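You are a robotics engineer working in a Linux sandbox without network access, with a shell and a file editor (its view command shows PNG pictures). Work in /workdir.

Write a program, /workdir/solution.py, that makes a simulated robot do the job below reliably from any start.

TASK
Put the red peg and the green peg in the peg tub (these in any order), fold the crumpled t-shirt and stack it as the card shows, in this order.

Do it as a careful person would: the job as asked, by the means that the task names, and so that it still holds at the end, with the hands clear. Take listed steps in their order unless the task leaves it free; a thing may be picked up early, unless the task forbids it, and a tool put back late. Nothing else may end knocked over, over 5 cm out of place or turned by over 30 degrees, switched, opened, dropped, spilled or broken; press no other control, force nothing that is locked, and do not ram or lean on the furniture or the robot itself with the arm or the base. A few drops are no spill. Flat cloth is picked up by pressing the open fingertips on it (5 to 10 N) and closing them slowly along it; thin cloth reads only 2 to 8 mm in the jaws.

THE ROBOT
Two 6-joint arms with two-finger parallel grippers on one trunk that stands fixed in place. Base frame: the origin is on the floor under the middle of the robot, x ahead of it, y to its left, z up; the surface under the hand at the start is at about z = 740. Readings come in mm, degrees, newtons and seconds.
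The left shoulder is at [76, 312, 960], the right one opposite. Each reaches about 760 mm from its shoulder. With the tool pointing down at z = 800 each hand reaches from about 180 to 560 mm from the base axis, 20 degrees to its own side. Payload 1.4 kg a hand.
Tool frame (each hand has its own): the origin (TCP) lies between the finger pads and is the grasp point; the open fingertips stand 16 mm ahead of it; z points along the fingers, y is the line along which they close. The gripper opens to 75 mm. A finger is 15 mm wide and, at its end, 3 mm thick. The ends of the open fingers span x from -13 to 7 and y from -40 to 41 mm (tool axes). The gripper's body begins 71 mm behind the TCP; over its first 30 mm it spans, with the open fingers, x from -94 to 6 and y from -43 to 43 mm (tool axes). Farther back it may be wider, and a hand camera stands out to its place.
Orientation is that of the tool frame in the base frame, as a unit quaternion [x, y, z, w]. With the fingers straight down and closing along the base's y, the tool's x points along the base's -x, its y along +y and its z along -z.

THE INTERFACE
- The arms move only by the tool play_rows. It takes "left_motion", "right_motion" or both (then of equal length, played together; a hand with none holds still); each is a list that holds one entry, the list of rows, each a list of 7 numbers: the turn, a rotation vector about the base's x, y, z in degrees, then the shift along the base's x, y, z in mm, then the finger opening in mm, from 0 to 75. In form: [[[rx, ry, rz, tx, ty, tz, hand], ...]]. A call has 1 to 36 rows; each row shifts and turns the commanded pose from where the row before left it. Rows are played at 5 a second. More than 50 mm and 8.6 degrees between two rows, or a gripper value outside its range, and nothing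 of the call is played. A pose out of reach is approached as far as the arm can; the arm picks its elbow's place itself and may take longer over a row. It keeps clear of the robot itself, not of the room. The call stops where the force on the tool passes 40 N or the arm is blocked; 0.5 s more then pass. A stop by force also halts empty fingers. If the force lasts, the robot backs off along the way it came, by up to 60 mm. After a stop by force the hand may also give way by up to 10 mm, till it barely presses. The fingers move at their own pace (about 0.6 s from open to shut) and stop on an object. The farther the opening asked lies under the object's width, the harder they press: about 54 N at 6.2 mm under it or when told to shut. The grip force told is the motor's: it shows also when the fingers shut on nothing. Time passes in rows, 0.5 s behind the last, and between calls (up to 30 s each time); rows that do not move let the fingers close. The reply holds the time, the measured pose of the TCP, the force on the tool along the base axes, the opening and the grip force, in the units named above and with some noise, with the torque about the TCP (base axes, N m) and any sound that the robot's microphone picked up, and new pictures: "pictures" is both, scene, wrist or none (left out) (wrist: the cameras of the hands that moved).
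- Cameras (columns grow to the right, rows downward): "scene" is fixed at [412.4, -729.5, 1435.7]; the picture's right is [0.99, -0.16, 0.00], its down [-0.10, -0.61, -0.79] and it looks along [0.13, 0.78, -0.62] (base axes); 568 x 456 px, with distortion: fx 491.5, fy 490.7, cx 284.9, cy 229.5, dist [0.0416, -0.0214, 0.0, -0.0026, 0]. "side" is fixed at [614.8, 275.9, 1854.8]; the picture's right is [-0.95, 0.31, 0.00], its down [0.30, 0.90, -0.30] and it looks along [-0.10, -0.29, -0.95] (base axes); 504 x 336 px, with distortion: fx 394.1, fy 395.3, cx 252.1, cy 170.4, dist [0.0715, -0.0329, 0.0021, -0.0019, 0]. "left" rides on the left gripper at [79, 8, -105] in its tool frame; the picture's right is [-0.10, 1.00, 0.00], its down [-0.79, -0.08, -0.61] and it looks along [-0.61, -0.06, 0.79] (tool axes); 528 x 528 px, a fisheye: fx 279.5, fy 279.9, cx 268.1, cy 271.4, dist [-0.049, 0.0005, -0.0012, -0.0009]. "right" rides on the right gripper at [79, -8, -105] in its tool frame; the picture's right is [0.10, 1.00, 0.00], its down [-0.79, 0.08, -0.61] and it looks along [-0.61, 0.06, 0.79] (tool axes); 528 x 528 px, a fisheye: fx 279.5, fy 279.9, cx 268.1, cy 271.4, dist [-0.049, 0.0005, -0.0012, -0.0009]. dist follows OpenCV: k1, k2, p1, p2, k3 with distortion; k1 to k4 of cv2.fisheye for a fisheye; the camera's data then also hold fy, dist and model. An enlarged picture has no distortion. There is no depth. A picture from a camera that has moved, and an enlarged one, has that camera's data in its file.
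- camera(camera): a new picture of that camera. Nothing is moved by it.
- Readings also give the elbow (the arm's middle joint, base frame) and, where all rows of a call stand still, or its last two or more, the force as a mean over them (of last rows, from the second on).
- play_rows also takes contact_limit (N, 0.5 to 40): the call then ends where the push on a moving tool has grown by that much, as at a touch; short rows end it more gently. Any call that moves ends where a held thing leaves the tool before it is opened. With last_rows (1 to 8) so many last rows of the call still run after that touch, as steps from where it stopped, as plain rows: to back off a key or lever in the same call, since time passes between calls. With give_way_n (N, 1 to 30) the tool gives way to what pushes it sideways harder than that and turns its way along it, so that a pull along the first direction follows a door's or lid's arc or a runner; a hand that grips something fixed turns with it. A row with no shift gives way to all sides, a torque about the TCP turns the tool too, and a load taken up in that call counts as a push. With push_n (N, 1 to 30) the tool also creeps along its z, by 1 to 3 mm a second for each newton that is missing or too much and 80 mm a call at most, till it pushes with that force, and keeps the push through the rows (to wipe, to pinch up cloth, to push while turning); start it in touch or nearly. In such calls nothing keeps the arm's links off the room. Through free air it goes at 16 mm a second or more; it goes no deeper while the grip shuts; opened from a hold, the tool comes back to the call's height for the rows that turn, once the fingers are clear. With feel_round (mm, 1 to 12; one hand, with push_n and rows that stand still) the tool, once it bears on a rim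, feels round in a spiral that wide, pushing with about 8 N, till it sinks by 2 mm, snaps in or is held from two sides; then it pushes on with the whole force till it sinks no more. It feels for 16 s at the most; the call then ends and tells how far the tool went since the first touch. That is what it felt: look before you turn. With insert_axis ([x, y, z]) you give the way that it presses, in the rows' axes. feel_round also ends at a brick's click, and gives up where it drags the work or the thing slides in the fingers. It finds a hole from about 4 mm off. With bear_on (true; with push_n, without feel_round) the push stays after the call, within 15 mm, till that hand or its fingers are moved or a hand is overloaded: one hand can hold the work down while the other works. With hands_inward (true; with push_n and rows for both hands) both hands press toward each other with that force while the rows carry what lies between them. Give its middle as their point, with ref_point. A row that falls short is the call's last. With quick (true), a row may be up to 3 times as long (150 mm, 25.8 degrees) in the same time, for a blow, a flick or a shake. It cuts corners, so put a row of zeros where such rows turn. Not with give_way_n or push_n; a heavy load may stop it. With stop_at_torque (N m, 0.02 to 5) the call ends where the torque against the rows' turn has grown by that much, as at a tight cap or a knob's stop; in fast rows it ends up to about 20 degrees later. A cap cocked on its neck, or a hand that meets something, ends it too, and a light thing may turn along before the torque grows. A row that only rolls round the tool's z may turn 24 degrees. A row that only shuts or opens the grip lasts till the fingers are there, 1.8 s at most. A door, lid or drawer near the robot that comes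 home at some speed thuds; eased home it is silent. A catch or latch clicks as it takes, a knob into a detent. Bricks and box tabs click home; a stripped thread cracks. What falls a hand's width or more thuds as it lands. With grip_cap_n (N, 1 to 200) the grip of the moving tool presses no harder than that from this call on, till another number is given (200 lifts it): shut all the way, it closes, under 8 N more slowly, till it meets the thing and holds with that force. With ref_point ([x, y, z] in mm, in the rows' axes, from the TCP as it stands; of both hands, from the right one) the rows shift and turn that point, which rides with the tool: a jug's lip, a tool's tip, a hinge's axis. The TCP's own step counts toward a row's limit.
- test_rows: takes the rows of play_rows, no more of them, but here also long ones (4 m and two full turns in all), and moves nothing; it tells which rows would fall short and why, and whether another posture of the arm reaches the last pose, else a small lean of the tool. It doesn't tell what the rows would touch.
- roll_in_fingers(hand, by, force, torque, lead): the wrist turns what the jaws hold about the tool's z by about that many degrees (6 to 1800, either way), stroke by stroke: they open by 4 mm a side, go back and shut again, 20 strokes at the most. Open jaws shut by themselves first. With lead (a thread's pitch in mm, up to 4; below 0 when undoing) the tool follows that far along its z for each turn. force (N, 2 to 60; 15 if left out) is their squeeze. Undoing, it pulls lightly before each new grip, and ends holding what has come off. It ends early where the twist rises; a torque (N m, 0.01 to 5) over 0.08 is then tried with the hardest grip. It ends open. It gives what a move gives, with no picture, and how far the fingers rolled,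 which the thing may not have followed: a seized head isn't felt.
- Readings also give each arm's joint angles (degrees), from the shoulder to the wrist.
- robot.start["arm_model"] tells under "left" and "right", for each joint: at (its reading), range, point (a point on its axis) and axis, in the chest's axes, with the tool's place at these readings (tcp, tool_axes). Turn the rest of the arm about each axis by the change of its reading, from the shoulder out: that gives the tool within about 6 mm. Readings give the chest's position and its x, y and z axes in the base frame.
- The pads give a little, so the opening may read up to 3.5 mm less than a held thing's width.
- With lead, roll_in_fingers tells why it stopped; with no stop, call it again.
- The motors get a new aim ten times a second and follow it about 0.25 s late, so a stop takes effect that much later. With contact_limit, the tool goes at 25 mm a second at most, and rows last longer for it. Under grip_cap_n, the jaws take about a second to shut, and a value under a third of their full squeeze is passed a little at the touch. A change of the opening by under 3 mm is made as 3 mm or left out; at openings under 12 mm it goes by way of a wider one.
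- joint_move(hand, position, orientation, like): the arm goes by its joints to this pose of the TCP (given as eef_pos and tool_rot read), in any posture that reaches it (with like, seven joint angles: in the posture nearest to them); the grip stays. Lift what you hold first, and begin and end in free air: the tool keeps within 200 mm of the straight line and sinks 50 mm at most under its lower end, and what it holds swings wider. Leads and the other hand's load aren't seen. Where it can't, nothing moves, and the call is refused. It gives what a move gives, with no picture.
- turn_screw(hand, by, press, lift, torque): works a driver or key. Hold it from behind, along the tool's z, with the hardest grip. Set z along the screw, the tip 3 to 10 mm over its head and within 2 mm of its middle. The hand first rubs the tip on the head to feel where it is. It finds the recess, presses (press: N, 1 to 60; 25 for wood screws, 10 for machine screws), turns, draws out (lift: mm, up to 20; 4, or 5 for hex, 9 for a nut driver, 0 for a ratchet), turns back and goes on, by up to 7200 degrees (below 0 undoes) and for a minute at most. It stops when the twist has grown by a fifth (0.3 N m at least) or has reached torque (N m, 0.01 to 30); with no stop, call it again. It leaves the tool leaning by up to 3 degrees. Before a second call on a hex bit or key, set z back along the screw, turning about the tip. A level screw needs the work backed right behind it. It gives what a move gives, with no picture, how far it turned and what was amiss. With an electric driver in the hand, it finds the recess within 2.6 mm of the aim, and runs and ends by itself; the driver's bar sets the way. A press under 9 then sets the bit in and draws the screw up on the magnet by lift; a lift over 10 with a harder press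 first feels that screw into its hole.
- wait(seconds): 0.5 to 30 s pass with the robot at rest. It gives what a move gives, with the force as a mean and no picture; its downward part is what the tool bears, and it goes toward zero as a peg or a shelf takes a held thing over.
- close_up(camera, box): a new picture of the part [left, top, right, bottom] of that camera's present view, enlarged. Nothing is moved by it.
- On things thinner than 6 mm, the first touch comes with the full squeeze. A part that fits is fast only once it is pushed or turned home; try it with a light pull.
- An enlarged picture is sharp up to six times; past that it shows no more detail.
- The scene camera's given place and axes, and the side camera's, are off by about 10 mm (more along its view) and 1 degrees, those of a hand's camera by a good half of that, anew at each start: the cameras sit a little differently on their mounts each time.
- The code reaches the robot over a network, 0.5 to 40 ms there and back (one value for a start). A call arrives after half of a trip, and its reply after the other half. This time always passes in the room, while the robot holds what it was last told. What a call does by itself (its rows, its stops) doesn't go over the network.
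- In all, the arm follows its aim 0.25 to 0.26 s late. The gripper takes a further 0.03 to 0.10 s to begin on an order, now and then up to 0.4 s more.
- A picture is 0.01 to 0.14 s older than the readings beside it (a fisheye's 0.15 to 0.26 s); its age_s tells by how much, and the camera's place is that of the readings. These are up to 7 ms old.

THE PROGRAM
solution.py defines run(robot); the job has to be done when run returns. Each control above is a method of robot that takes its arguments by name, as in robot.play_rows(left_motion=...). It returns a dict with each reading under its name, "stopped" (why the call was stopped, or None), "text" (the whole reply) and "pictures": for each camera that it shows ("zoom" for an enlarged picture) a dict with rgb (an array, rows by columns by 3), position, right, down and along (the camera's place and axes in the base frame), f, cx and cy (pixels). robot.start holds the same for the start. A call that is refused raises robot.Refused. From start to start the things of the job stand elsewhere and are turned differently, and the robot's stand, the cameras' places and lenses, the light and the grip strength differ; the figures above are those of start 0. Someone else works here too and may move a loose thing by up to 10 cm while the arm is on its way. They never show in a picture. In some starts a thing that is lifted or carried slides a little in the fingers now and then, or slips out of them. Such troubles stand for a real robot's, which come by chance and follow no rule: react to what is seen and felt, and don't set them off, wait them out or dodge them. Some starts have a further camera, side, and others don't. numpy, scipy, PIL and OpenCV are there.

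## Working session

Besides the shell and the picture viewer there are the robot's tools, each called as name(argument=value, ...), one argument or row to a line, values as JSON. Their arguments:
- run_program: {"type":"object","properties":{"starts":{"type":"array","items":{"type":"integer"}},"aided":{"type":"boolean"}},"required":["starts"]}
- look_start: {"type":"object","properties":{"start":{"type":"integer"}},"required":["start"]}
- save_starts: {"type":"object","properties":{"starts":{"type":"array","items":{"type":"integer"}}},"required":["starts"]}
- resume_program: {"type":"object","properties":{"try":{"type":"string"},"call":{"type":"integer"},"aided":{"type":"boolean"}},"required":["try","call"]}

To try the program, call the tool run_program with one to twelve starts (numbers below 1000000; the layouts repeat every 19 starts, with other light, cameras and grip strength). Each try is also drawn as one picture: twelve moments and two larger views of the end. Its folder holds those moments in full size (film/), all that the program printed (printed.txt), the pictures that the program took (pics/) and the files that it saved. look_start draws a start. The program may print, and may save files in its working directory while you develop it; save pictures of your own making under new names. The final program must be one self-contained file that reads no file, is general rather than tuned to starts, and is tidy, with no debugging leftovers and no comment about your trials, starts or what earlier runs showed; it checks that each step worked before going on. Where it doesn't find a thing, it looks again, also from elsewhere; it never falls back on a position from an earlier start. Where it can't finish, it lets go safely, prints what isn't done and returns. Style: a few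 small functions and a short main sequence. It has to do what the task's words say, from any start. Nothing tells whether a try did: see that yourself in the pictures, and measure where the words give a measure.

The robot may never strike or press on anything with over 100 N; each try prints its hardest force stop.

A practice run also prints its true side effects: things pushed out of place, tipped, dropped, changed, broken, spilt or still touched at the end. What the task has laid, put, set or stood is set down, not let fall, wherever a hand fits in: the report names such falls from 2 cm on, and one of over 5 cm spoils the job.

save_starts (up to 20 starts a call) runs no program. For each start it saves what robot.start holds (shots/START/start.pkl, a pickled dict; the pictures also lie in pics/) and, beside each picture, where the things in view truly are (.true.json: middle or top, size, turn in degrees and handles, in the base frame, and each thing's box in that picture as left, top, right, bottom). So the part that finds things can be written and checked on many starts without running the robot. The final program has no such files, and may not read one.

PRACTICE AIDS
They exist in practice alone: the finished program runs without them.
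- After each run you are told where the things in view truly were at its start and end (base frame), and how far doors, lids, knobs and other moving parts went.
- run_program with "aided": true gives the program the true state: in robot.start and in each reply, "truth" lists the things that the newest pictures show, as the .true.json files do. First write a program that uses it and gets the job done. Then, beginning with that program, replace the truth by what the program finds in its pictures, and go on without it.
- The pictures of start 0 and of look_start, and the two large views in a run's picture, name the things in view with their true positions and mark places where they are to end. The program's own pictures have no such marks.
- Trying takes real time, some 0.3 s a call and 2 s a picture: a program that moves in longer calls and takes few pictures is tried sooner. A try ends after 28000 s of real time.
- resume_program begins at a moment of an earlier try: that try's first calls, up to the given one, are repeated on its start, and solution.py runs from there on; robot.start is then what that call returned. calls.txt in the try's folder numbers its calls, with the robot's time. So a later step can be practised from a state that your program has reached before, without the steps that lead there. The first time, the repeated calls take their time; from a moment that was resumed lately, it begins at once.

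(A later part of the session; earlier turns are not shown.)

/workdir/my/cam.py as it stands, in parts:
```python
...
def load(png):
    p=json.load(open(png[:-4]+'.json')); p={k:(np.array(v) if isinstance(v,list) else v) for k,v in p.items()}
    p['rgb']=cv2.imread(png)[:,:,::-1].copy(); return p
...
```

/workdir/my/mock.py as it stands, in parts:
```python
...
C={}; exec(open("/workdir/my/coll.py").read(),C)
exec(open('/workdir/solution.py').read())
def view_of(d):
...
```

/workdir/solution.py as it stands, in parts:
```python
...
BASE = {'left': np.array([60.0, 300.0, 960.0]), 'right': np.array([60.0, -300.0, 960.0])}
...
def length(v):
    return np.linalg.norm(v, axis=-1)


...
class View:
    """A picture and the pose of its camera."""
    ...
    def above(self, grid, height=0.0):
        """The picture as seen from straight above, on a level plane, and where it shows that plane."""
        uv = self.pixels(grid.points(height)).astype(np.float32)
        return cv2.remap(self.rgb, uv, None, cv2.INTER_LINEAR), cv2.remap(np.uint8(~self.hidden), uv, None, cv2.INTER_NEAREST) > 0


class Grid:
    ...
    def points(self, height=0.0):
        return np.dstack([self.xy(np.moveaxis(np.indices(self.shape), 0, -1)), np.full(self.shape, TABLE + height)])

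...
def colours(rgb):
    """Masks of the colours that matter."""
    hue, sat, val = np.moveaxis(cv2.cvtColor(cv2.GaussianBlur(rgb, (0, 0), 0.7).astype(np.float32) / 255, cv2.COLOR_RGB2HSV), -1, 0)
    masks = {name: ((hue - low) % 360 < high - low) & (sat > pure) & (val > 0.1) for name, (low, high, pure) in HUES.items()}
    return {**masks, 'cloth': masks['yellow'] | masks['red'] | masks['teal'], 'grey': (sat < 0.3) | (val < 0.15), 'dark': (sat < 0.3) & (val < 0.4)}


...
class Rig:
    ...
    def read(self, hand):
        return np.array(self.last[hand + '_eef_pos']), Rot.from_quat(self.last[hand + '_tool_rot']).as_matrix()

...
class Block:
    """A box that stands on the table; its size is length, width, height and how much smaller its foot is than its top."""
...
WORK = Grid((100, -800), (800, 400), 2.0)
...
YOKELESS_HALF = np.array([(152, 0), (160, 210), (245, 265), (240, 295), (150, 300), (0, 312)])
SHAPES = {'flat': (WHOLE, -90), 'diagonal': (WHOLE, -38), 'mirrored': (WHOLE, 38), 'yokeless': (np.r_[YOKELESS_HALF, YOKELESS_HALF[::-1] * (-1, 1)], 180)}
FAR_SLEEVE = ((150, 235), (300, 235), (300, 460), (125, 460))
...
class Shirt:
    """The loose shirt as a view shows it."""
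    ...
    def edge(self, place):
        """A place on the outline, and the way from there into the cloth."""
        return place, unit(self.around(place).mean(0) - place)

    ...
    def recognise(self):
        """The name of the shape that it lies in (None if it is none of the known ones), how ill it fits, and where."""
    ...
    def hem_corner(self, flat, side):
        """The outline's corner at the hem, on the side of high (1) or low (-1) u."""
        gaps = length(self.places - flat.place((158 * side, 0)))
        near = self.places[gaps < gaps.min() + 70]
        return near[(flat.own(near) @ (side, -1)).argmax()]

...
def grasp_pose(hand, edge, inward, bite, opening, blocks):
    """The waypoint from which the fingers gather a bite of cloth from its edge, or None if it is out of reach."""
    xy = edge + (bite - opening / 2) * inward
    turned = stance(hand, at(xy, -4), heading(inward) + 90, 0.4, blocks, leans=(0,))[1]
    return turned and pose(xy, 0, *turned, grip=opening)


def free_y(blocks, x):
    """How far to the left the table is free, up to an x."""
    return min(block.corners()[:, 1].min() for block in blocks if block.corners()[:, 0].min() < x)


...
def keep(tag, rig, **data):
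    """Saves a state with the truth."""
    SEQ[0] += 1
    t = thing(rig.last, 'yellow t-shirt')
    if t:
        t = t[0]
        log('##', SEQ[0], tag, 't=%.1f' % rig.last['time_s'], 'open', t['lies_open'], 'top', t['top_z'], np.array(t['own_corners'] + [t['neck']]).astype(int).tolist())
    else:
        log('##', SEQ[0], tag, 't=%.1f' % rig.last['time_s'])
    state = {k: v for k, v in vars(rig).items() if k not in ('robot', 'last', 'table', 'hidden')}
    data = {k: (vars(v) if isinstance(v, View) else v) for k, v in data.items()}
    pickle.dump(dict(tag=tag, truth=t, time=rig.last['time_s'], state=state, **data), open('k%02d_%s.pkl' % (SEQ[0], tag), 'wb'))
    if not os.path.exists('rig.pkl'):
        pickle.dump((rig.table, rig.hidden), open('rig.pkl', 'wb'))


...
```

View /workdir/my/a.png

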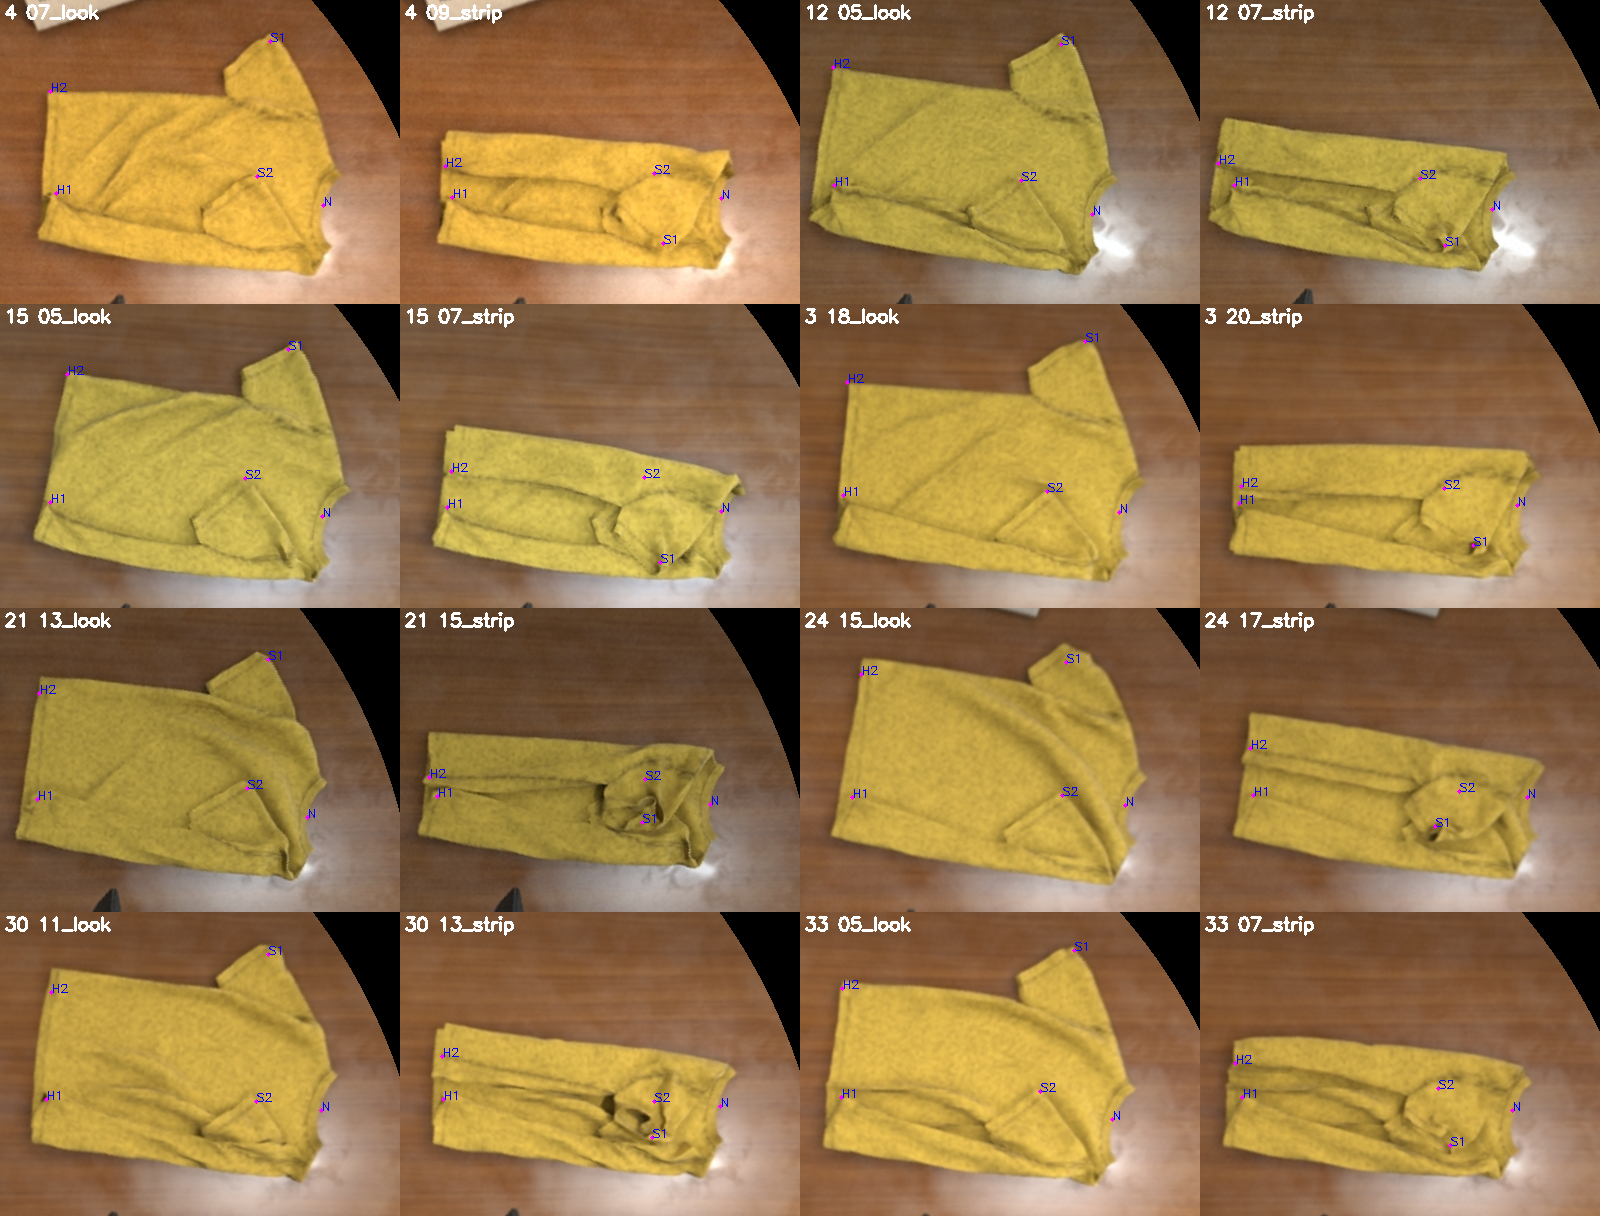

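```bash
cd /workdir; for s in 20 24 29 32; do grep -E '^(near|far |strip|straight|half|packet)' runs/053_start$s/log.txt | sed 's/np.float64//g' | cut -c1-220 | awk -v s=$s '/^near/{n=$0;next} /^far/{c++; if(c==1) print s, n} c==1{print s,$0}'; done; R=runs/053_start; H=3 G="(200,-640),(640,-0)" python3 my/show.py 1.7 4 ${R}20/k0[5-8]_* ${R}24/k0[5-8]_* ${R}32/k1[5-8]_* ${R}29/k09_* ${R}29/k1[124]_*
```

```text
20 near [[-97, -94, -94, -93, -93, -90, -88, -86, -84, -82], [159, 158, 155, 161, 165, 166, 206, 226, 245, 177]] [[0, -7, -7, -4, 0, 0, 0, 0, 0, 1, 0, 10], [296, 409, 421, 412, 408, 410, 417, 431, 428, 418, 410, 400]]
20 far {'left': (-90.70518808582845), 'right': (94.29481191417155)} 241
20 strip [[-96, -94, -93, -94, -94, -92, -89, -88, -87, -82], [98, 156, 143, 130, 119, 108, 98, 102, 105, 105]] right 156 56
20 strip [[-100, -96, -95, -95, -93, -90, -87, -85, -82, -78], [70, 73, 80, 88, 96, 101, 104, 107, 111, 112]] left -97 -9
20 strip [[-100, -96, -95, -95, -93, -90, -87, -85, -82, -78], [70, 73, 80, 88, 96, 101, 104, 107, 111, 112]]
20 straight 27.0 14.0
24 near [[-68, -78, -92, -97, -99, -101, -102, -100, -102, -102], [160, 160, 160, 160, 162, 161, 211, 243, 233, 190]] [[76, 19, 10, 10, -1, -3, -3, 0, -1, 0, 0, 1], [407, 415, 426, 418, 416, 418, 422, 434, 429, 421, 413, 40
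24 far {'left': (-101.69605154579573), 'right': (86.0)} 238
24 strip [[-66, -78, -92, -97, -99, -103, -102, -101, -101, -102], [100, 148, 127, 105, 83, 81, 83, 85, 88, 90]] right 147 52
24 strip [[-68, -80, -92, -99, -101, -103, -102, -102, -102, -102], [88, 82, 84, 81, 79, 81, 83, 85, 87, 88]] left -63 14
24 strip [[-68, -80, -92, -99, -101, -103, -102, -102, -102, -102], [88, 82, 84, 81, 79, 81, 83, 85, 87, 88]]
24 straight 30.0 23.0
29 near [[-73, -77, -80, -82, -84, -86, -84, -85, -87, -99], [155, 160, 161, 164, 163, 164, 217, 234, 207, 157]] [[201, 3, 2, 2, 1, 0, 0, 0, 0, 0, 3, 4], [388, 402, 410, 406, 405, 408, 417, 427, 417, 411, 402, 393]]
29 far {'left': (-84.65645082533845), 'right': (98.0)} 223
29 strip [[-64, -72, -78, -82, -85, -86, -83, -81, -81, -81], [90, 151, 140, 123, 102, 89, 88, 94, 96, 93]] right 153 38
29 strip [[-58, -67, -72, -79, -81, -84, -83, -81, -83, -81], [96, 95, 93, 93, 88, 85, 90, 95, 97, 93]] left -51 1
29 strip [[-58, -67, -72, -79, -81, -84, -83, -81, -83, -81], [96, 95, 93, 93, 88, 85, 90, 95, 97, 93]]
29 straight 19.0 24.0
29 half {'left': array([-39.7,  22.9]), 'right': array([84.8, 16.1])} [  8.3 171.4] [ 359.8 -312.5  -97.2] [340.8 -90.2 -91. ] 0.100 -16 178
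29 packet [347.9 -78.1] [ 349.9 -178.4  -94.6] 0.225 177 [[3, -94, -93, -91, -86, -84, -84, -43], [74, 82, 83, 87, 89, 90, 90, 84]] [[117, 117, 115, 112, 110, 110], [300, 318, 316, 313, 323, 329]]
32 near [[-106, -98, -94, -89, -86, -82, -81, -80, -82, -80], [154, 156, 160, 163, 166, 168, 221, 255, 234, 170]] [[-11, -20, -19, 0, 0, 0, 0, 0, 2, 1, 2, 3], [183, 407, 419, 415, 412, 414, 418, 426, 422, 415, 408, 399]]
32 far {'left': (-82.20888804409297), 'right': (98.0)} 246
32 strip [[-106, -98, -93, -89, -86, -82, -81, -80, -82, -80], [153, 155, 159, 163, 166, 168, 212, 230, 216, 170]] right 152 6
32 strip [[-93, -88, -86, -85, -83, -80, -79, -79, -80, -79], [96, 100, 101, 106, 119, 174, 214, 230, 199, 148]] left -94 -16
32 strip [[-93, -88, -86, -85, -83, -80, -79, -79, -80, -79], [96, 100, 101, 106, 119, 174, 214, 230, 199, 148]]
32 straight 93.0 130.0
```

View /workdir/my/a.png

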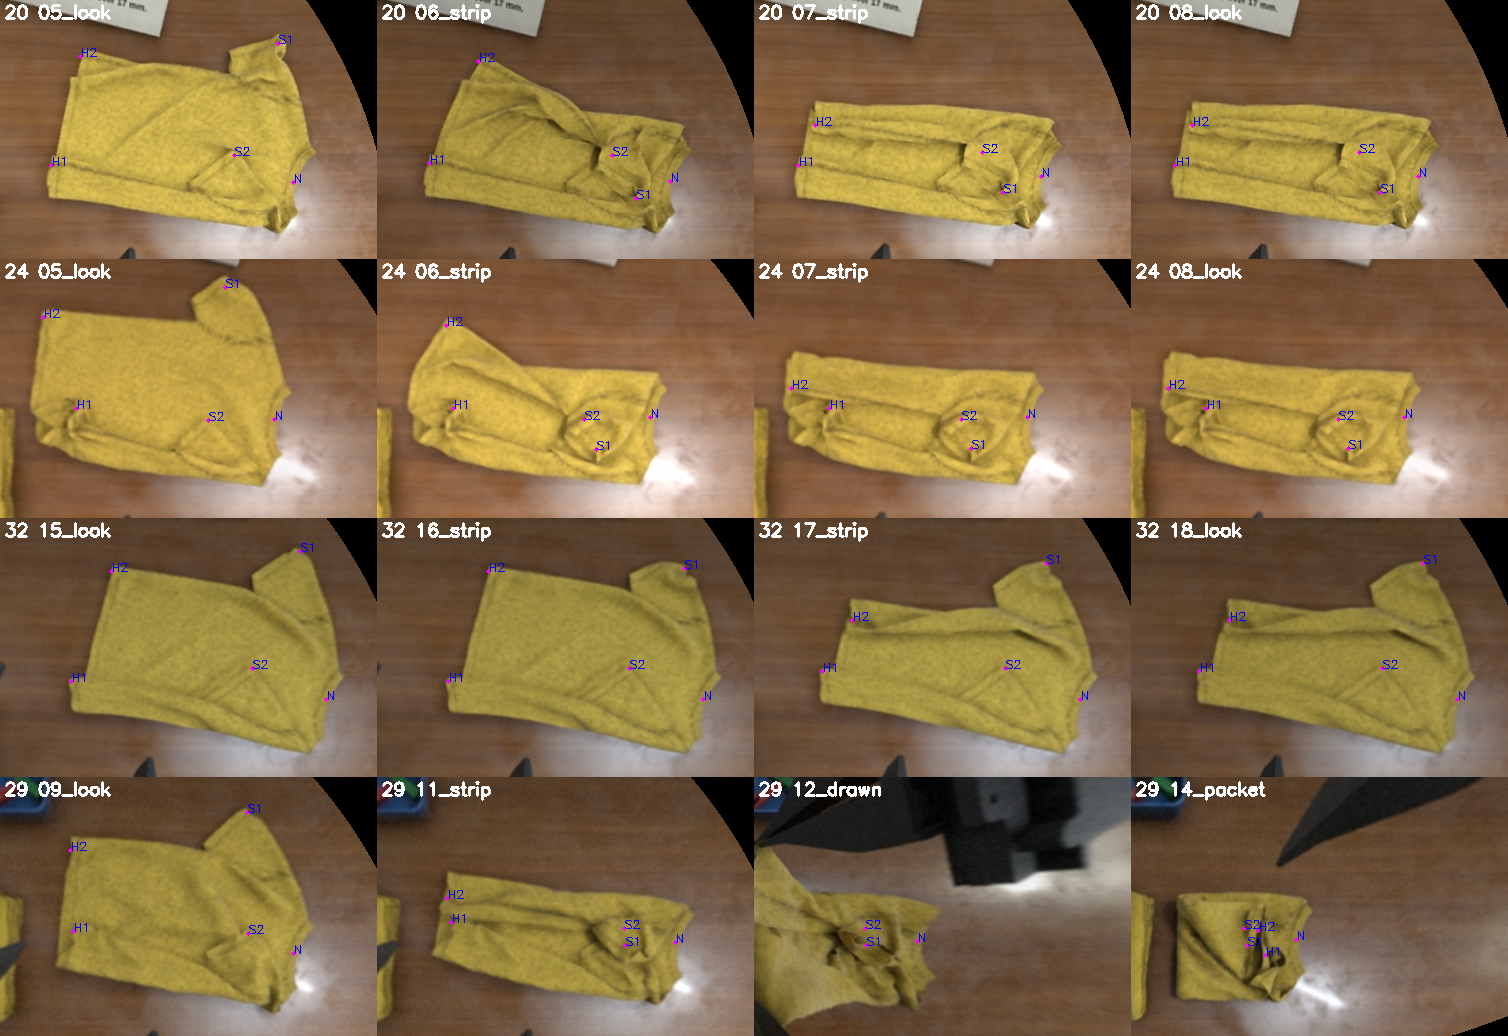

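```bash
cd /workdir; awk '/^far /{f=1} f{print; if(++n>14) exit}' runs/053_start32/log.txt | cut -c1-250; echo; awk '/^## 9 look/{f=1} f{print; if(++n>34) exit}' runs/053_start20/log.txt | cut -c1-260;  awk '/^## 18 look/{f=1} f{print; if(++n>22) exit}' runs/053_start20/log.txt | cut -c1-260
```

```text
far {'left': np.float64(-82.20888804409297), 'right': np.float64(98.0)} 246
can every row is in reach
  [409.7|3994] r [ 571 -538  864] e[  2 -14  -6  -1  -2   1] F[-11   2  -2] w29.6 f0
pinch {'right': array([ 568.7, -524.6,  740. ,   86.2,  -20. ,    0. ,   30. ])}
  [411.4|4000] r [ 573 -541  751] e[  4 -16   8  -2  -3   0] F[-8  2  4] w29.6 f1
  [413.2|4015] r [ 574 -542  749] e[  5 -17  13  -3  -4   0] F[0 1 2] w0.0 f45
  [414.5|4027] r [ 569 -539  766] e[  0 -14  -6  -2  -2   1] F[12 -2 -4] w40.2 f0
pinch {'right': array([ 562.8, -523.5,  740. ,   86. ,  -10. ,    0. ,   42. ])}
  [416.1|4040] r [ 568 -541  750] e[  4 -17   7  -2  -3  -1] F[3 0 3] w42.9 f0
  [417.8|4054] r [ 554 -539  746] e[ -8 -15  18  -2   0  -1] F[-3  1  7] w0.0 f42
  [419.2|4065] r [ 560 -542  756] e[ -3 -18  -8  -2  -1   0] F[ 5 -1 -4] w40.2 f0
pinch {'right': array([ 556.9, -522.4,  740. ,   85.9,   -5. ,    0. ,   54. ])}
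  [420.5|4078] r [ 561 -540  749] e[  4 -17   7  -2  -3  -1] F[ 4 -1  1] w53.8 f0
  [422.2|4091] r [ 542 -538  745] e[-15 -15  17  -2   1  -1] F[0 1 8] w0.0 f40
  [424.0|4103] r [ 560 -539  838] e[  3 -17   0  -2  -3   0] F[5 0 1] w40.2 f0

## 9 look t=238.5 open 0.35 top 788.0 [[300, -210, 743], [397, -280, 759], [350, -519, 769], [315, -352, 757], [350, -559, 771]]
fit None None 0.115 False 50444.0
can every row is in reach
  [240.9|1751] l [ 298 -222  873] e[4 2 4 0 0 1] F[-6 11 -3] w45.9 f0 r [ 327 -638  869] e[-4  1 -1  0  0  0] F[-8  9 -2] w45.9 f0
pinch {'left': array([ 295. , -225.4,  740. , -115.9,   30. ,    0. ,   46. ]), 'right': array([ 330.5, -638.2,  740. ,  -41.3,    0. ,    0. ,   46. ])}
  [242.6|1760] l [ 295 -227  758] e[ 0 -2 16 -1  0  0] F[-6 10  4] w45.9 f0 r [ 332 -642  750] e[ 1 -3  8  0  0  0] F[-5  6  3] w45.9 f0
  [244.3|1782] l [ 301 -231  758] e[ 6 -6 16 -2 -1  0] F[0 0 2] w0.0 f31 r [ 333 -639  749] e[ 2  0 10  0  0  0] F[ 0 -1  3] w0.0 f44
  [245.7|1796] l [ 290 -222  771] e[-5  3 -7  1  1  0] F[ 0  0 -2] w40.0 f0 r [ 329 -636  770] e[-2  3 -5  1  0  0] F[-2  3 -1] w40.0 f0
pinch {'left': array([ 299.1, -229.7,  740. , -115.7,   30. ,    0. ,   58. ]), 'right': array([ 334.4, -633.6,  740. ,  -40.6,    0. ,    0. ,   58. ])}
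  [247.0|1812] l [ 297 -230  758] e[-1 -2 17  0  1  0] F[-4  5  6] w57.8 f0 r [ 335 -637  749] e[ 0 -2  7  0  0  0] F[-3  4  3] w58.1 f0
  [248.7|1837] l [ 307 -240  759] e[  8 -11  22  -3  -2   0] F[ 2 -4  2] w0.0 f45 r [ 338 -635  749] e[ 3  0 13  0  0  0] F[-3  2  5] w3.5 f58
  [250.1|1856] l [ 297 -229  774] e[-2  0  1  0  1  0] F[-5 10  1] w40.0 f0
pinch {'left': array([ 303.3, -234.1,  740. , -115.5,   35. ,    0. ,   70. ])}
  [251.4|1875] l [ 301 -233  760] e[-2  0 19  0  1  0] F[ 1 -2  5] w69.7 f0
  [253.1|1907] l [ 310 -242  760] e[ 7 -9 21 -3 -1  0] F[1 0 4] w0.0 f45
  [255.1|1956] l [ 304 -232  850] e[1 1 1 0 0 0] F[-2  3 -1] w40.0 f0 r [ 335 -635  842] e[ 0  0 -4  0  0  0] F[-7  9  0] w39.4 f0
can right hand would fall short: row 4, 5, 6 (row 4: the arm would meet the other arm; short by 78.0 mm and 15.0 degrees; no clear posture reaches the last pose from here)
can right hand would fall short: row 4, 5, 6 (row 4: the arm would meet the other arm; short by 81.0 mm and 17.0 degrees; no clear posture reaches the last pose from here)
can right hand would fall short: row 4, 5, 6 (row 4: the arm would meet the other arm; short by 81.0 mm and 19.0 degrees; no clear posture reaches the last pose from here)
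can right hand would fall short: row 4, 5, 6 (row 4: the arm would meet the other arm; short by 54.0 mm and 6.0 degrees; no clear posture reaches the last pose from here; it 
  [256.9|1962] l [ 286  261 1017] e[ 3  1  2  0  0 -1] F[ 0 -2  0] w74.8 f0 r [ 282 -453  959] e[ 1 -2 -1  0  0  0] F[-3  1 -2] w74.8 f0
locate 61 [-0.3  0.2  0.3  0.5 -5.3  1.3] 0.35
locate 29 [-0.4  0.2  0.2  0.8 -4.5  0.7] 0.25
## 10 pile t=257.9 open 0.35 top 786.0 [[300, -218, 742], [399, -289, 760], [348, -530, 766], [315, -359, 757], [338, -576, 773]]
fetch 35900 [ 380.6 -251.9  740.   -29.8   40.     0.    60. ]
  [260.1|1972] l [ 383 -247  870] e[3 4 1 0 0 0] F[-6 10 -3] w60.5 f0
pinch {'left': array([ 380.6, -251.9,  740. ,  -29.8,   40. ,    0. ,   60. ])}
  [261.8|1998] l [ 385 -257  766] e[ 4 -6 25 -2 -1  0] F[-6 11  6] w60.5 f0
  [263.5|2049] l [ 386 -260  769] e[ 5 -9 23 -3 -1  0] F[ 4 -8  1] w0.0 f45
  [264.8|2087] l [ 381 -250  777] e[ 0  1 -5  0  0  0] F[ 3 -6 -3] w40.0 f0
pinch {'left': array([ 380.6, -251.9,  740. ,  -29.8,   40. ,    0. ,   66. ])}
  [266.1|2125] l [ 386 -260  768] e[ 5 -9 27 -3 -1  0] F[0 2 3] w65.9 f0
  [267.8|2180] l [ 386 -262  770] e[  6 -11  23  -3  -1   0] F[0 0 2] w2.2 f59
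  [272.9|2337] l [ 351 -219  796] e[ 1  0  6 -1  0  0] F[  7 -13   0] w1.6 f59
## fetched t=272.9 top 814.0 [[389, -168, 794], [394, -164, 788], [329, -233, 765], [331, -178, 741], [349, -285, 742]]
## 18 look t=404.2 open 0.34 top 788.0 [[361, -439, 746], [351, -598, 746], [328, -278, 764], [336, -205, 746], [298, -322, 741]]
fit None None 0.115 False 49420.0
can every row is in reach
  [406.3|3959] l [ 334 -216  867] e[-1  4 -2  0  0  0] F[-8 11 -2] w45.9 f0 r [ 346 -630  872] e[-4 -2  2  0  0  0] F[ 7 -8  1] w46.2 f0
pinch {'left': array([ 334.9, -221. ,  740. , -112.2,   35. ,    0. ,   46. ]), 'right': array([ 349.5, -627.2,  740. ,   11.5,    0. ,    0. ,   46. ])}
  [408.1|3968] l [ 336 -220  759] e[ 1  0 18  0  0  0] F[-2  3  4] w45.9 f0 r [ 349 -630  747] e[-1 -2  5  0  0  0] F[-4  4  3] w46.2 f0
  [409.9|3986] l [ 339 -223  758] e[ 5 -3 16 -1 -1  0] F[ 1 -1  3] w0.0 f45 r [ 351 -630  747] e[ 1 -1 10 -1  0  0] F[0 1 4] w2.7 f59
  [411.2|4000] l [ 331 -215  772] e[-4  5 -6  1  1  0] F[ 7 -9 -3] w40.0 f0
pinch {'left': array([ 338.1, -226.1,  740. , -112.1,   35. ,    0. ,   58. ])}
  [412.5|4014] l [ 339 -227  760] e[ 1 -1 18 -1  0  0] F[-5  6  5] w57.8 f0
  [414.2|4033] l [ 345 -234  760] e[ 7 -8 22 -3 -1  0] F[ 5 -7  2] w0.0 f46
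  [415.5|4043] l [ 334 -222  768] e[-4  3 -6  1  1  0] F[  9 -10  -4] w40.0 f0
pinch {'left': array([ 341.3, -231.2,  740. , -112.1,   40. ,    0. ,   70. ])}
  [416.9|4054] l [ 342 -234  761] e[ 1 -3 20 -1 -1  0] F[ 1 -1  4] w69.9 f0
  [418.6|4069] l [ 352 -240  761] e[10 -9 21 -3 -2  0] F[0 0 1] w0.0 f41
  [420.3|4084] l [ 341 -230  856] e[0 0 6 0 0 0] F[ 6 -8  0] w40.0 f0 r [ 349 -628  843] e[ 0  0 -4  0  0  0] F[ 1  0 -2] w39.7 f0
can right hand would fall short: row 4, 5, 6 (row 4: the arm would meet the other arm; short by 58.0 mm and 2.0 degrees; no clear posture reaches the last pose from here; it 
can right hand would fall short: row 4, 5, 6 (row 4: the arm would meet the other arm; short by 54.0 mm and 1.0 degrees; no clear posture reaches the last pose from here; it 
can right hand would fall short: row 4, 5, 6 (row 4: the arm would meet the other arm; short by 53.0 mm and 0.0 degrees; no clear posture reaches the last pose from here; it 
can right hand would fall short: row 4, 5, 6 (row 4: the arm would meet the other arm; short by 33.0 mm and 1.0 degrees; no clear posture reaches the last pose from here; it 
  [422.0|4087] l [ 282  259 1018] e[-2 -1  3  0  0  0] F[-5  3 -4] w75.1 f0 r [ 283 -451  960] e[3 0 0 0 0 0] F[ 0 -1 -1] w74.5 f0
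locate 66 [-0.4  0.2  0.4  0.3 -4.6 -0.1] 0.38
locate 31 [-0.4  0.2  0.4  0.4 -4.1  0.2] 0.38
```

```bash
cd /workdir; grep -h -E "stop|held thing|out of reach|blocked" runs/05[123]_start*/log.txt | grep '^  \[' | sed -E 's/.* f[0-9]+ //' | sed -E 's/[0-9.]+/#/g' | sort | uniq -c | sort -rn | head -20; python3 my/seq.py 052,051
```

```text
    403 stops so far: #, the hardest at # N
      7 left hand out of reach, approached as far as the arm can: row # (row #: the arm would meet the robot's body; short by # mm and # degrees)
      1 stops so far: #, the hardest at # N stopped in row # (right hand): the force on the tool passed its limit at # N (the readings are from after the stop); the commanded pose is now the measured one
      1 stops so far: #, the hardest at # N stopped in row # (left hand): the force on the tool passed its limit at # N (the readings are from after the stop); the commanded pose is now the measured one
      1 stopped in row # (right hand): the held thing left the tool; the commanded pose is now the measured one
      1 stopped in row # (left hand): the held thing left the tool; the commanded pose is now the measured one
052 0  1:-31(H1) 2:-43(S1) 3:-55(H1,S1) 4:DIAG+98z2(H1,?) 5:FLAT114/022 FOLD(S1) STACK
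052 2  1:-30(?) 2:-+48(S1) 3:-+61(H1,S1) 4:DIAG+100z1(H1,?) 5:FLAT100/045(S1) 6:-63(S2,S1) 7:YOKE105(H1) 8:-50(H1,S1) 9:DIAG93z24(H1,?) 10:FLAT100/027(S1) 11:-54(S2,S1) 12:YOKE103(H1) 13:-53(H1,S1) 14:DIAG91z16(H1,?) 15:-70(S1) 16:-62(H1,S1) 17:DIAG92z10(H1,?) 18:FLAT101/029 FOLD(S1) 21:-70(?) 22:-70(H1,?) 23:-73(N) 24:-49(H1,?) 25:-75(?) 26:-70(H1,?) 27:-76(N) 28:-63(H1,?) 29:FLAT84/102(S1) 30:-44(S2,S1) 31:YOKE104(H1) 32:-63(H1,S1) 33:DIAG90z20(H1,?) 34:FLAT95/035(S1) 35:-64(S2,S1) 36:YOKE100(H1) 37:-61(H1,S1) 38:DIAG86z18(H1,?) 39:FLAT91/051(S1)
052 3  1:-31(?) 2:-+46(S1) 3:-67(H1) 4:-55(?,?) 5:FLAT84/064(H1) 6:-65(S1,H1) 7:MIRR102(H1) 8:-49(H1,N) 9:-100(S1) 10:-57(H1,S1) 11:DIAG95z23(H1,?) 12:FLAT105/030(S1) 13:-53(H1,S1) 14:DIAG92z24(H1,?) 15:-84(S1) 16:-64(H1,S1) 17:DIAG98z17(H1,?) 18:FLAT115/012 FOLD(S1) STACK
052 4  1:-30(?) 2:-+44(S1) 3:-+70(S2,S1) 4:YOKE105(H1) 5:-59(H1,S1) 6:DIAG94z21(H1,?) 7:FLAT107/028 FOLD(S1) STACK
052 6  1:-30(?) 2:-+47(S1) 3:-+59(H2) 6:-+59(?) 7:-+60(N,H1) 8:FLAT+89/075(S1) 9:-61(S1,H1) 10:MIRR100(H1) 11:-63(H1,S1) 12:DIAG+104z2(H1,?) 13:FLAT117/010 FOLD(S1) STACK
052 7  1:-32(?) 2:-47(S1) 3:-56(H1,S1) 4:DIAG96z21(H1,?) 5:FLAT101/050(S1) 6:-59(H1,S1) 7:DIAG87z14(H1,?) 8:FLAT99/072(S1) 9:-65(H1,S1) 10:-+91(S1) 11:-54(S2,S1) 12:YOKE111(H1) 13:-68(H1,N) 14:-96(S1) 15:-77(H1,S1) 16:DIAG92z17(H1,?) 17:FLAT109/070(S1) 18:-57(S2,S1) 19:YOKE114(H1) 20:-58(H1,S1) 21:DIAG96z15(H1,?) 22:FLAT112/030 FOLD(S1) STACK
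052 8  1:-31(H1) 2:-55(S1) 3:-54(H1,S1) 4:DIAG+104z2(H1,?) 5:FLAT117/005 FOLD(S1) STACK
052 9 
052 11  1:-32(?) 2:-47(S1) 3:-70(S2,S1) 4:YOKE117(H1) 5:-71(H1,S1) 6:DIAG95z16(H1,?) 7:FLAT98/071(S1) 8:-+55(S2,S1) 9:YOKE103(H1) 10:-63(H1,S1) 11:DIAG96z12(H1,?) 12:FLAT106/038(S1) 13:-62(H1,S1) 14:DIAG91z17(H1,?) 15:-91(S1) 16:-58(S2,S1) 17:YOKE100(H1) 18:-59(H1,S1) 19:DIAG93z9(H1,?) 20:FLAT99/058(S1) 21:-+55(S2,S1) 22:YOKE103(H1) 23:-62(H1,S1) 24:DIAG89z19(H1,?) 25:FLAT105/031 FOLD(S1) 28:-69(N) 29:-48(H1,?) 30:-72(?) 31:-52(H1,N) 32:-74(S1) 33:-62(H1,S1) 34:DIAG102z7(H1,?) 35:FLAT101/061(S1) 36:-+65(H1) 37:-40(N,H1) 38:-+78(H1) 39:-+56(?,H1)
052 12  1:-32(?) 2:-45(S1) 3:FLAT+87/099(H1,S1) 4:DIAG+92z2(H1,H2) 5:FLAT111/020 FOLD(S1) STACK
052 15  1:-32(?) 2:-+50(S1) 3:-47(H1,S1) 4:DIAG89z14(H1,?) 5:FLAT116/016 FOLD(S1) STACK
052 17  1:-30(?) 2:-42(?) 3:-64(H1,?) 4:-62(S1) 5:-64(H1,?) 6:-68(S1) 7:-58(S2,S1) 8:YOKE102(H1) 9:-65(H1,S1) 10:DIAG94z6(H1,?) 11:FLAT106/025 FOLD(S1) 14:-68(?) 15:-52(H1,?) 16:-78(N) 17:-63(H1,?) 18:-64(N) 19:-57(H1,?) 20:-65(N) 21:-62(H1,?) 22:-64(N) 23:-64(H1,?) 24:-66(N) 25:-67(H1,?) 26:-+67(?) 27:-+53(?,?) 28:-+75(N) 29:-61(?,N) 30:-+92(?) 31:-74(H1,S1) 32:-+77(?) 33:-73(H1,S1) 34:-+73(N) 35:-+65(H2,N) 36:-+86(S2) 37:-55(H2,S2) 38:DIAG111z2(H2,?) 39:FLAT+107/033(H1) 40:-+60(H1,N) 41:-+77(N)
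051 1  1:-30(H1) 2:-47(S1) 3:-51(H1,S1) 4:DIAG+105z2(H1,?) 5:FLAT113/012 FOLD(S1) STACK
051 2  1:-30(?) 2:-43(S1) 3:-60(H1,S1) 4:DIAG+91z4(H1,?) 5:FLAT103/036(H1) 6:-51(H1,S1) 7:-81(N) 8:-+48(H1,N) 9:-+85(S1) 10:-56(H1,S1) 11:-78(S1) 12:-+67(H1,S1) 13:DIAG+98z2(H1,?) 14:FLAT102/042(H1)
051 5  1:-31(?) 2:-46(S1) 3:-+74(H1,S1) 4:DIAG+101z4(H1,?) 5:FLAT117/030 FOLD(S1) STACK
051 6  1:-30(?) 2:-+51(S1) 3:-+64(H1,?) 4:-+83(S1) 5:-+81(H1,S1) 6:DIAG+109z9(H1,?) 7:FLAT113/017 FOLD(S1) 14:-50(N) 15:-+52(N,H2) 16:-64(?) 17:-+60(N,?)
051 7  1:-32(?) 2:-48(N) 3:-+61(H1,?) 4:-81(S1) 5:-+60(H1,S1) 6:DIAG+91z8(H1,?) 7:FLAT114/038(H1) 8:-71(H1,S1) 9:DIAG88z9(H1,?) 10:FLAT100/039(H1) 11:-62(H1,N) 12:-67(N) 13:-66(H1) 14:-58(S1,H1) 15:MIRR104(H1) 16:-49(H1,N)
051 10  1:-31(?) 2:-48(S1) 3:-+61(H1,S1) 4:DIAG+96z1(H1,?) 5:FLAT116/013 FOLD(S1) STACK
051 13  1:-29(H1) 2:-39(S1) 3:-59(H1,S1) 4:DIAG+105z2(H1,?) 5:FLAT109/022 FOLD(S1) STACK
051 14  1:-31(?) 2:-42(S1) 3:-59(H1,S1) 4:DIAG+107z2(H1,?) 5:FLAT118/008 FOLD(S1) STACK
051 15  1:-31(?) 2:-+41(S1) 3:-64(H1,S1) 4:-86(S1) 5:-56(S2,S1) 6:YOKE112(H1) 7:-69(H1,S1) 8:DIAG95z11(H1,?) 9:FLAT102/020(?) 10:-42(H1,S1) 11:DIAG96z12(H1,?) 12:FLAT101/038(H1) 13:-56(H1,S1) 14:-83(N) 15:-+50(H1,N) 16:-+88(S1)
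051 16  1:-34(H1) 2:-47(N) 3:-+67(H1,?) 4:DIAG+89z1(H1,?) 5:FLAT119/019 FOLD(S1) STACK
051 17  1:-30(?) 2:-41(S1) 3:-+53(H1,S1) 4:DIAG+85z2(H1,H2) 5:FLAT105/036(H1) 6:-49(H1,S1) 7:DIAG92z6(H1,?) 8:FLAT98/033(?) 9:-59(H1,N) 10:-73(S1) 11:-+60(S2,S1) 12:YOKE105(H1) 13:-59(H1,S1) 14:DIAG93z16(H1,?)
051 18  1:-32(H1) 2:-+53(S1) 3:-+57(H1,S1) 4:DIAG+105z2(H1,?) 5:FLAT116/013 FOLD(S1) STACK
```

```bash
cd /workdir; cat > /tmp/f1.py <<'EOF'
import sys,glob,pickle,os
os.makedirs('/tmp/x_start1',exist_ok=True); os.chdir('/tmp/x_start1')
exec(open('/workdir/solution.py').read())
def view_of(d):
    v=View.__new__(View); vars(v).update(d); return v
def blk(b):
    v=Block.__new__(Block); vars(v).update(b); return v
for f in sorted(glob.glob('/workdir/runs/053_start*/k*_look.pkl')):
    d=pickle.load(open(f,'rb')); v=view_of(d['view']); bl=[blk(b) for b in d['blocks']]
    s=Shirt(v,bl)
    if s.area<83000: continue
    shape,mis,flat=s.recognise()
    if shape not in('flat','yokeless','mirrored') : continue
    teal=colours(v.above(WORK,3)[0])['teal']&s.mask
    X=WORK.points()[...,0]
    t=d['truth']; c=np.array(t['own_corners'])[:,:2]; 
    a,b=c[1]-c[0],np.array(t['neck'][:2])-c[:2].mean(0); up=np.sign(a[0]*b[1]-a[1]*b[0])
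    extra=''
    if shape=='flat' and teal.sum()>25:
        h=s.hem_corner(flat,1); g=grasp_pose('left',*s.edge(h),26,36,bl)
        extra='corner %s r=%.0f H1 %s %s'%(h.astype(int),length(h-BASE['left'][:2]),c[0].astype(int),g if g is None else g[3:5])
    print(f.split('start')[1][:6],shape,'%.3f'%mis,flat.x.astype(int),'side',up,'teal',teal.sum()*4,(teal&(X>300)).sum()*4,(teal&(X>325)).sum()*4,'free',round(free_y(bl,600)),extra)
EOF
python3 /tmp/f1.py
```

```text
20/k05 flat 0.029 [ 361 -309 -100] side -1.0 teal 0 0 0 free 152 
20/k14 flat 0.068 [ 345 -342 -106] side -1.0 teal 0 0 0 free 152 
21/k06 yokeless 0.041 [ 341 -394  177] side -1.0 teal 0 0 0 free -46 
21/k09 flat 0.060 [ 341 -316  -87] side -1.0 teal 0 0 0 free -46 
21/k13 flat 0.014 [ 359 -308  -97] side -1.0 teal 0 0 0 free -46 
24/k05 flat 0.021 [ 375 -268  -95] side -1.0 teal 0 0 0 free -27 
24/k12 flat 0.056 [ 280 -378 -105] side 1.0 teal 2668 968 112 free -27 corner [ 490 -218] r=673 H1 [ 486 -215] None
24/k15 flat 0.012 [ 375 -334 -100] side -1.0 teal 0 0 0 free -27 
24/k36 mirrored 0.087 [ 240 -367   53] side 1.0 teal 0 0 0 free -30 
25/k06 flat 0.100 [ 281 -356  -68] side -1.0 teal 224 0 0 free 23 corner [ 370 -166] r=560 H1 [ 400 -535] [-27.1  20. ]
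25/k08 flat 0.103 [ 260 -356 -103] side -1.0 teal 0 0 0 free 23 
25/k13 flat 0.085 [ 254 -357  -91] side -1.0 teal 1224 0 0 free 23 corner [ 422 -162] r=587 H1 [ 482 -482] [-52.7  25. ]
25/k15 mirrored 0.035 [ 321 -416   36] side 1.0 teal 1648 1640 1092 free 23 
25/k18 flat 0.012 [ 383 -298  -98] side -1.0 teal 0 0 0 free 23 
25/k19 flat 0.086 [ 330 -393 -103] side 1.0 teal 2444 2444 2444 free 23 corner [ 536 -246] r=724 H1 [ 463 -225] None
26/k04 yokeless 0.039 [ 331 -378  178] side -1.0 teal 0 0 0 free -188 
26/k07 flat 0.055 [ 339 -319  -89] side -1.0 teal 0 0 0 free -188 
26/k09 yokeless 0.037 [ 337 -389  182] side -1.0 teal 0 0 0 free -188 
26/k12 flat 0.069 [ 357 -322  -94] side -1.0 teal 0 0 0 free -188 
26/k15 flat 0.054 [ 355 -327  -90] side -1.0 teal 0 0 0 free -188 
26/k18 mirrored 0.033 [ 293 -406   42] side 1.0 teal 0 0 0 free -188 
29/k05 flat 0.030 [ 354 -262  -93] side -1.0 teal 0 0 0 free -91 
29/k06 flat 0.111 [ 351 -372  -83] side 1.0 teal 4180 4180 4180 free -91 corner [ 480 -160] r=623 H1 [ 447 -153] [-48.3  35. ]
29/k09 flat 0.031 [ 359 -312  -97] side -1.0 teal 0 0 0 free -91 
29/k19 mirrored 0.038 [ 293 -409   37] side -1.0 teal 0 0 0 free -91 
29/k22 flat 0.030 [ 345 -295  -87] side 1.0 teal 3860 3860 3536 free -91 corner [488 -74] r=568 H1 [478 -74] [-42.  20.]
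29/k23 flat 0.028 [ 359 -387  -81] side -1.0 teal 0 0 0 free -91 
29/k24 flat 0.035 [ 251 -409  -89] side 1.0 teal 612 612 612 free -91 corner [ 398 -186] r=592 H1 [ 328 -209] [-45.9  25. ]
30/k04 yokeless 0.025 [ 323 -402  178] side -1.0 teal 0 0 0 free -14 
30/k07 flat 0.049 [ 335 -325  -92] side -1.0 teal 0 0 0 free -14 
30/k08 flat 0.043 [ 363 -371  -86] side 1.0 teal 3228 3228 3228 free -14 corner [ 504 -158] r=638 H1 [ 495 -160] [-46.6  35. ]
30/k11 flat 0.016 [ 370 -322  -98] side -1.0 teal 0 0 0 free -14 
32/k05 flat 0.031 [ 372 -331 -100] side -1.0 teal 0 0 0 free 58 
32/k08 mirrored 0.034 [ 309 -417   37] side -1.0 teal 5404 4608 3200 free 58 
32/k11 flat 0.020 [ 345 -348  -99] side -1.0 teal 0 0 0 free 58 
32/k15 flat 0.033 [ 362 -360 -103] side -1.0 teal 0 0 0 free 58 
32/k18 flat 0.065 [ 326 -351  -94] side -1.0 teal 0 0 0 free 58 
33/k05 flat 0.013 [ 358 -314  -96] side -1.0 teal 0 0 0 free 123 
33/k29 yokeless 0.034 [ 340 -406  179] side 1.0 teal 0 0 0 free 121 
33/k32 flat 0.020 [ 324 -315  -90] side 1.0 teal 3044 3044 2660 free 121 corner [ 478 -106] r=583 H1 [ 476 -103] [-45.  25.]
35/k04 yokeless 0.029 [ 324 -393  176] side -1.0 teal 0 0 0 free 286 
35/k08 flat 0.058 [ 377 -364  -72] side 1.0 teal 4104 4104 4104 free 286 corner [ 464 -136] r=594 H1 [ 455 -138] [-27.9  30. ]
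35/k12 yokeless 0.018 [ 327 -389  181] side -1.0 teal 0 0 0 free 286 
35/k15 flat 0.040 [ 322 -330  -90] side -1.0 teal 0 0 0 free 286 
35/k16 flat 0.057 [ 367 -366  -79] side 1.0 teal 4108 4108 4100 free 286 corner [ 476 -144] r=608 H1 [ 468 -137] [-37.6  30. ]
35/k21 flat 0.024 [ 339 -327  -98] side -1.0 teal 0 0 0 free 286 
36/k04 yokeless 0.045 [ 332 -384  180] side -1.0 teal 0 0 0 free -100 
36/k07 flat 0.098 [ 345 -320  -87] side -1.0 teal 0 0 0 free -100 
36/k08 flat 0.060 [ 342 -368  -94] side 1.0 teal 4660 4660 4660 free -100 corner [ 518 -176] r=661 H1 [ 484 -169] None
36/k11 flat 0.056 [ 276 -342  -69] side -1.0 teal 0 0 0 free -100 
36/k13 flat 0.026 [ 361 -323  -99] side 1.0 teal 4188 4188 4188 free -100 corner [ 552 -140] r=660 H1 [ 511 -137] [-42.5  40. ]
36/k18 flat 0.044 [ 305 -383  -98] side 1.0 teal 640 640 640 free -100 corner [ 486 -202] r=658 H1 [ 429 -192] [-50.4  40. ]
36/k21 flat 0.037 [ 321 -334 -111] side -1.0 teal 120 0 0 free -100 corner [ 544 -196] r=693 H1 [ 326 -134] None
37/k07 flat 0.015 [ 365 -339 -101] side 1.0 teal 3840 3840 3836 free 82 corner [ 554 -160] r=675 H1 [ 537 -158] None
37/k08 flat 0.055 [ 313 -361  -71] side -1.0 teal 0 0 0 free 82 
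37/k15 flat 0.010 [ 392 -343  -97] side 1.0 teal 5268 5268 5268 free 82 corner [ 576 -152] r=686 H1 [ 567 -150] None
37/k16 flat 0.036 [ 278 -394  -75] side -1.0 teal 0 0 0 free 82 
37/k17 flat 0.033 [ 320 -450  -99] side 1.0 teal 3284 3284 3208 free 82 corner [ 504 -274] r=726 H1 [ 461 -271] None
37/k20 flat 0.021 [ 339 -337  -99] side -1.0 teal 0 0 0 free 82 
```

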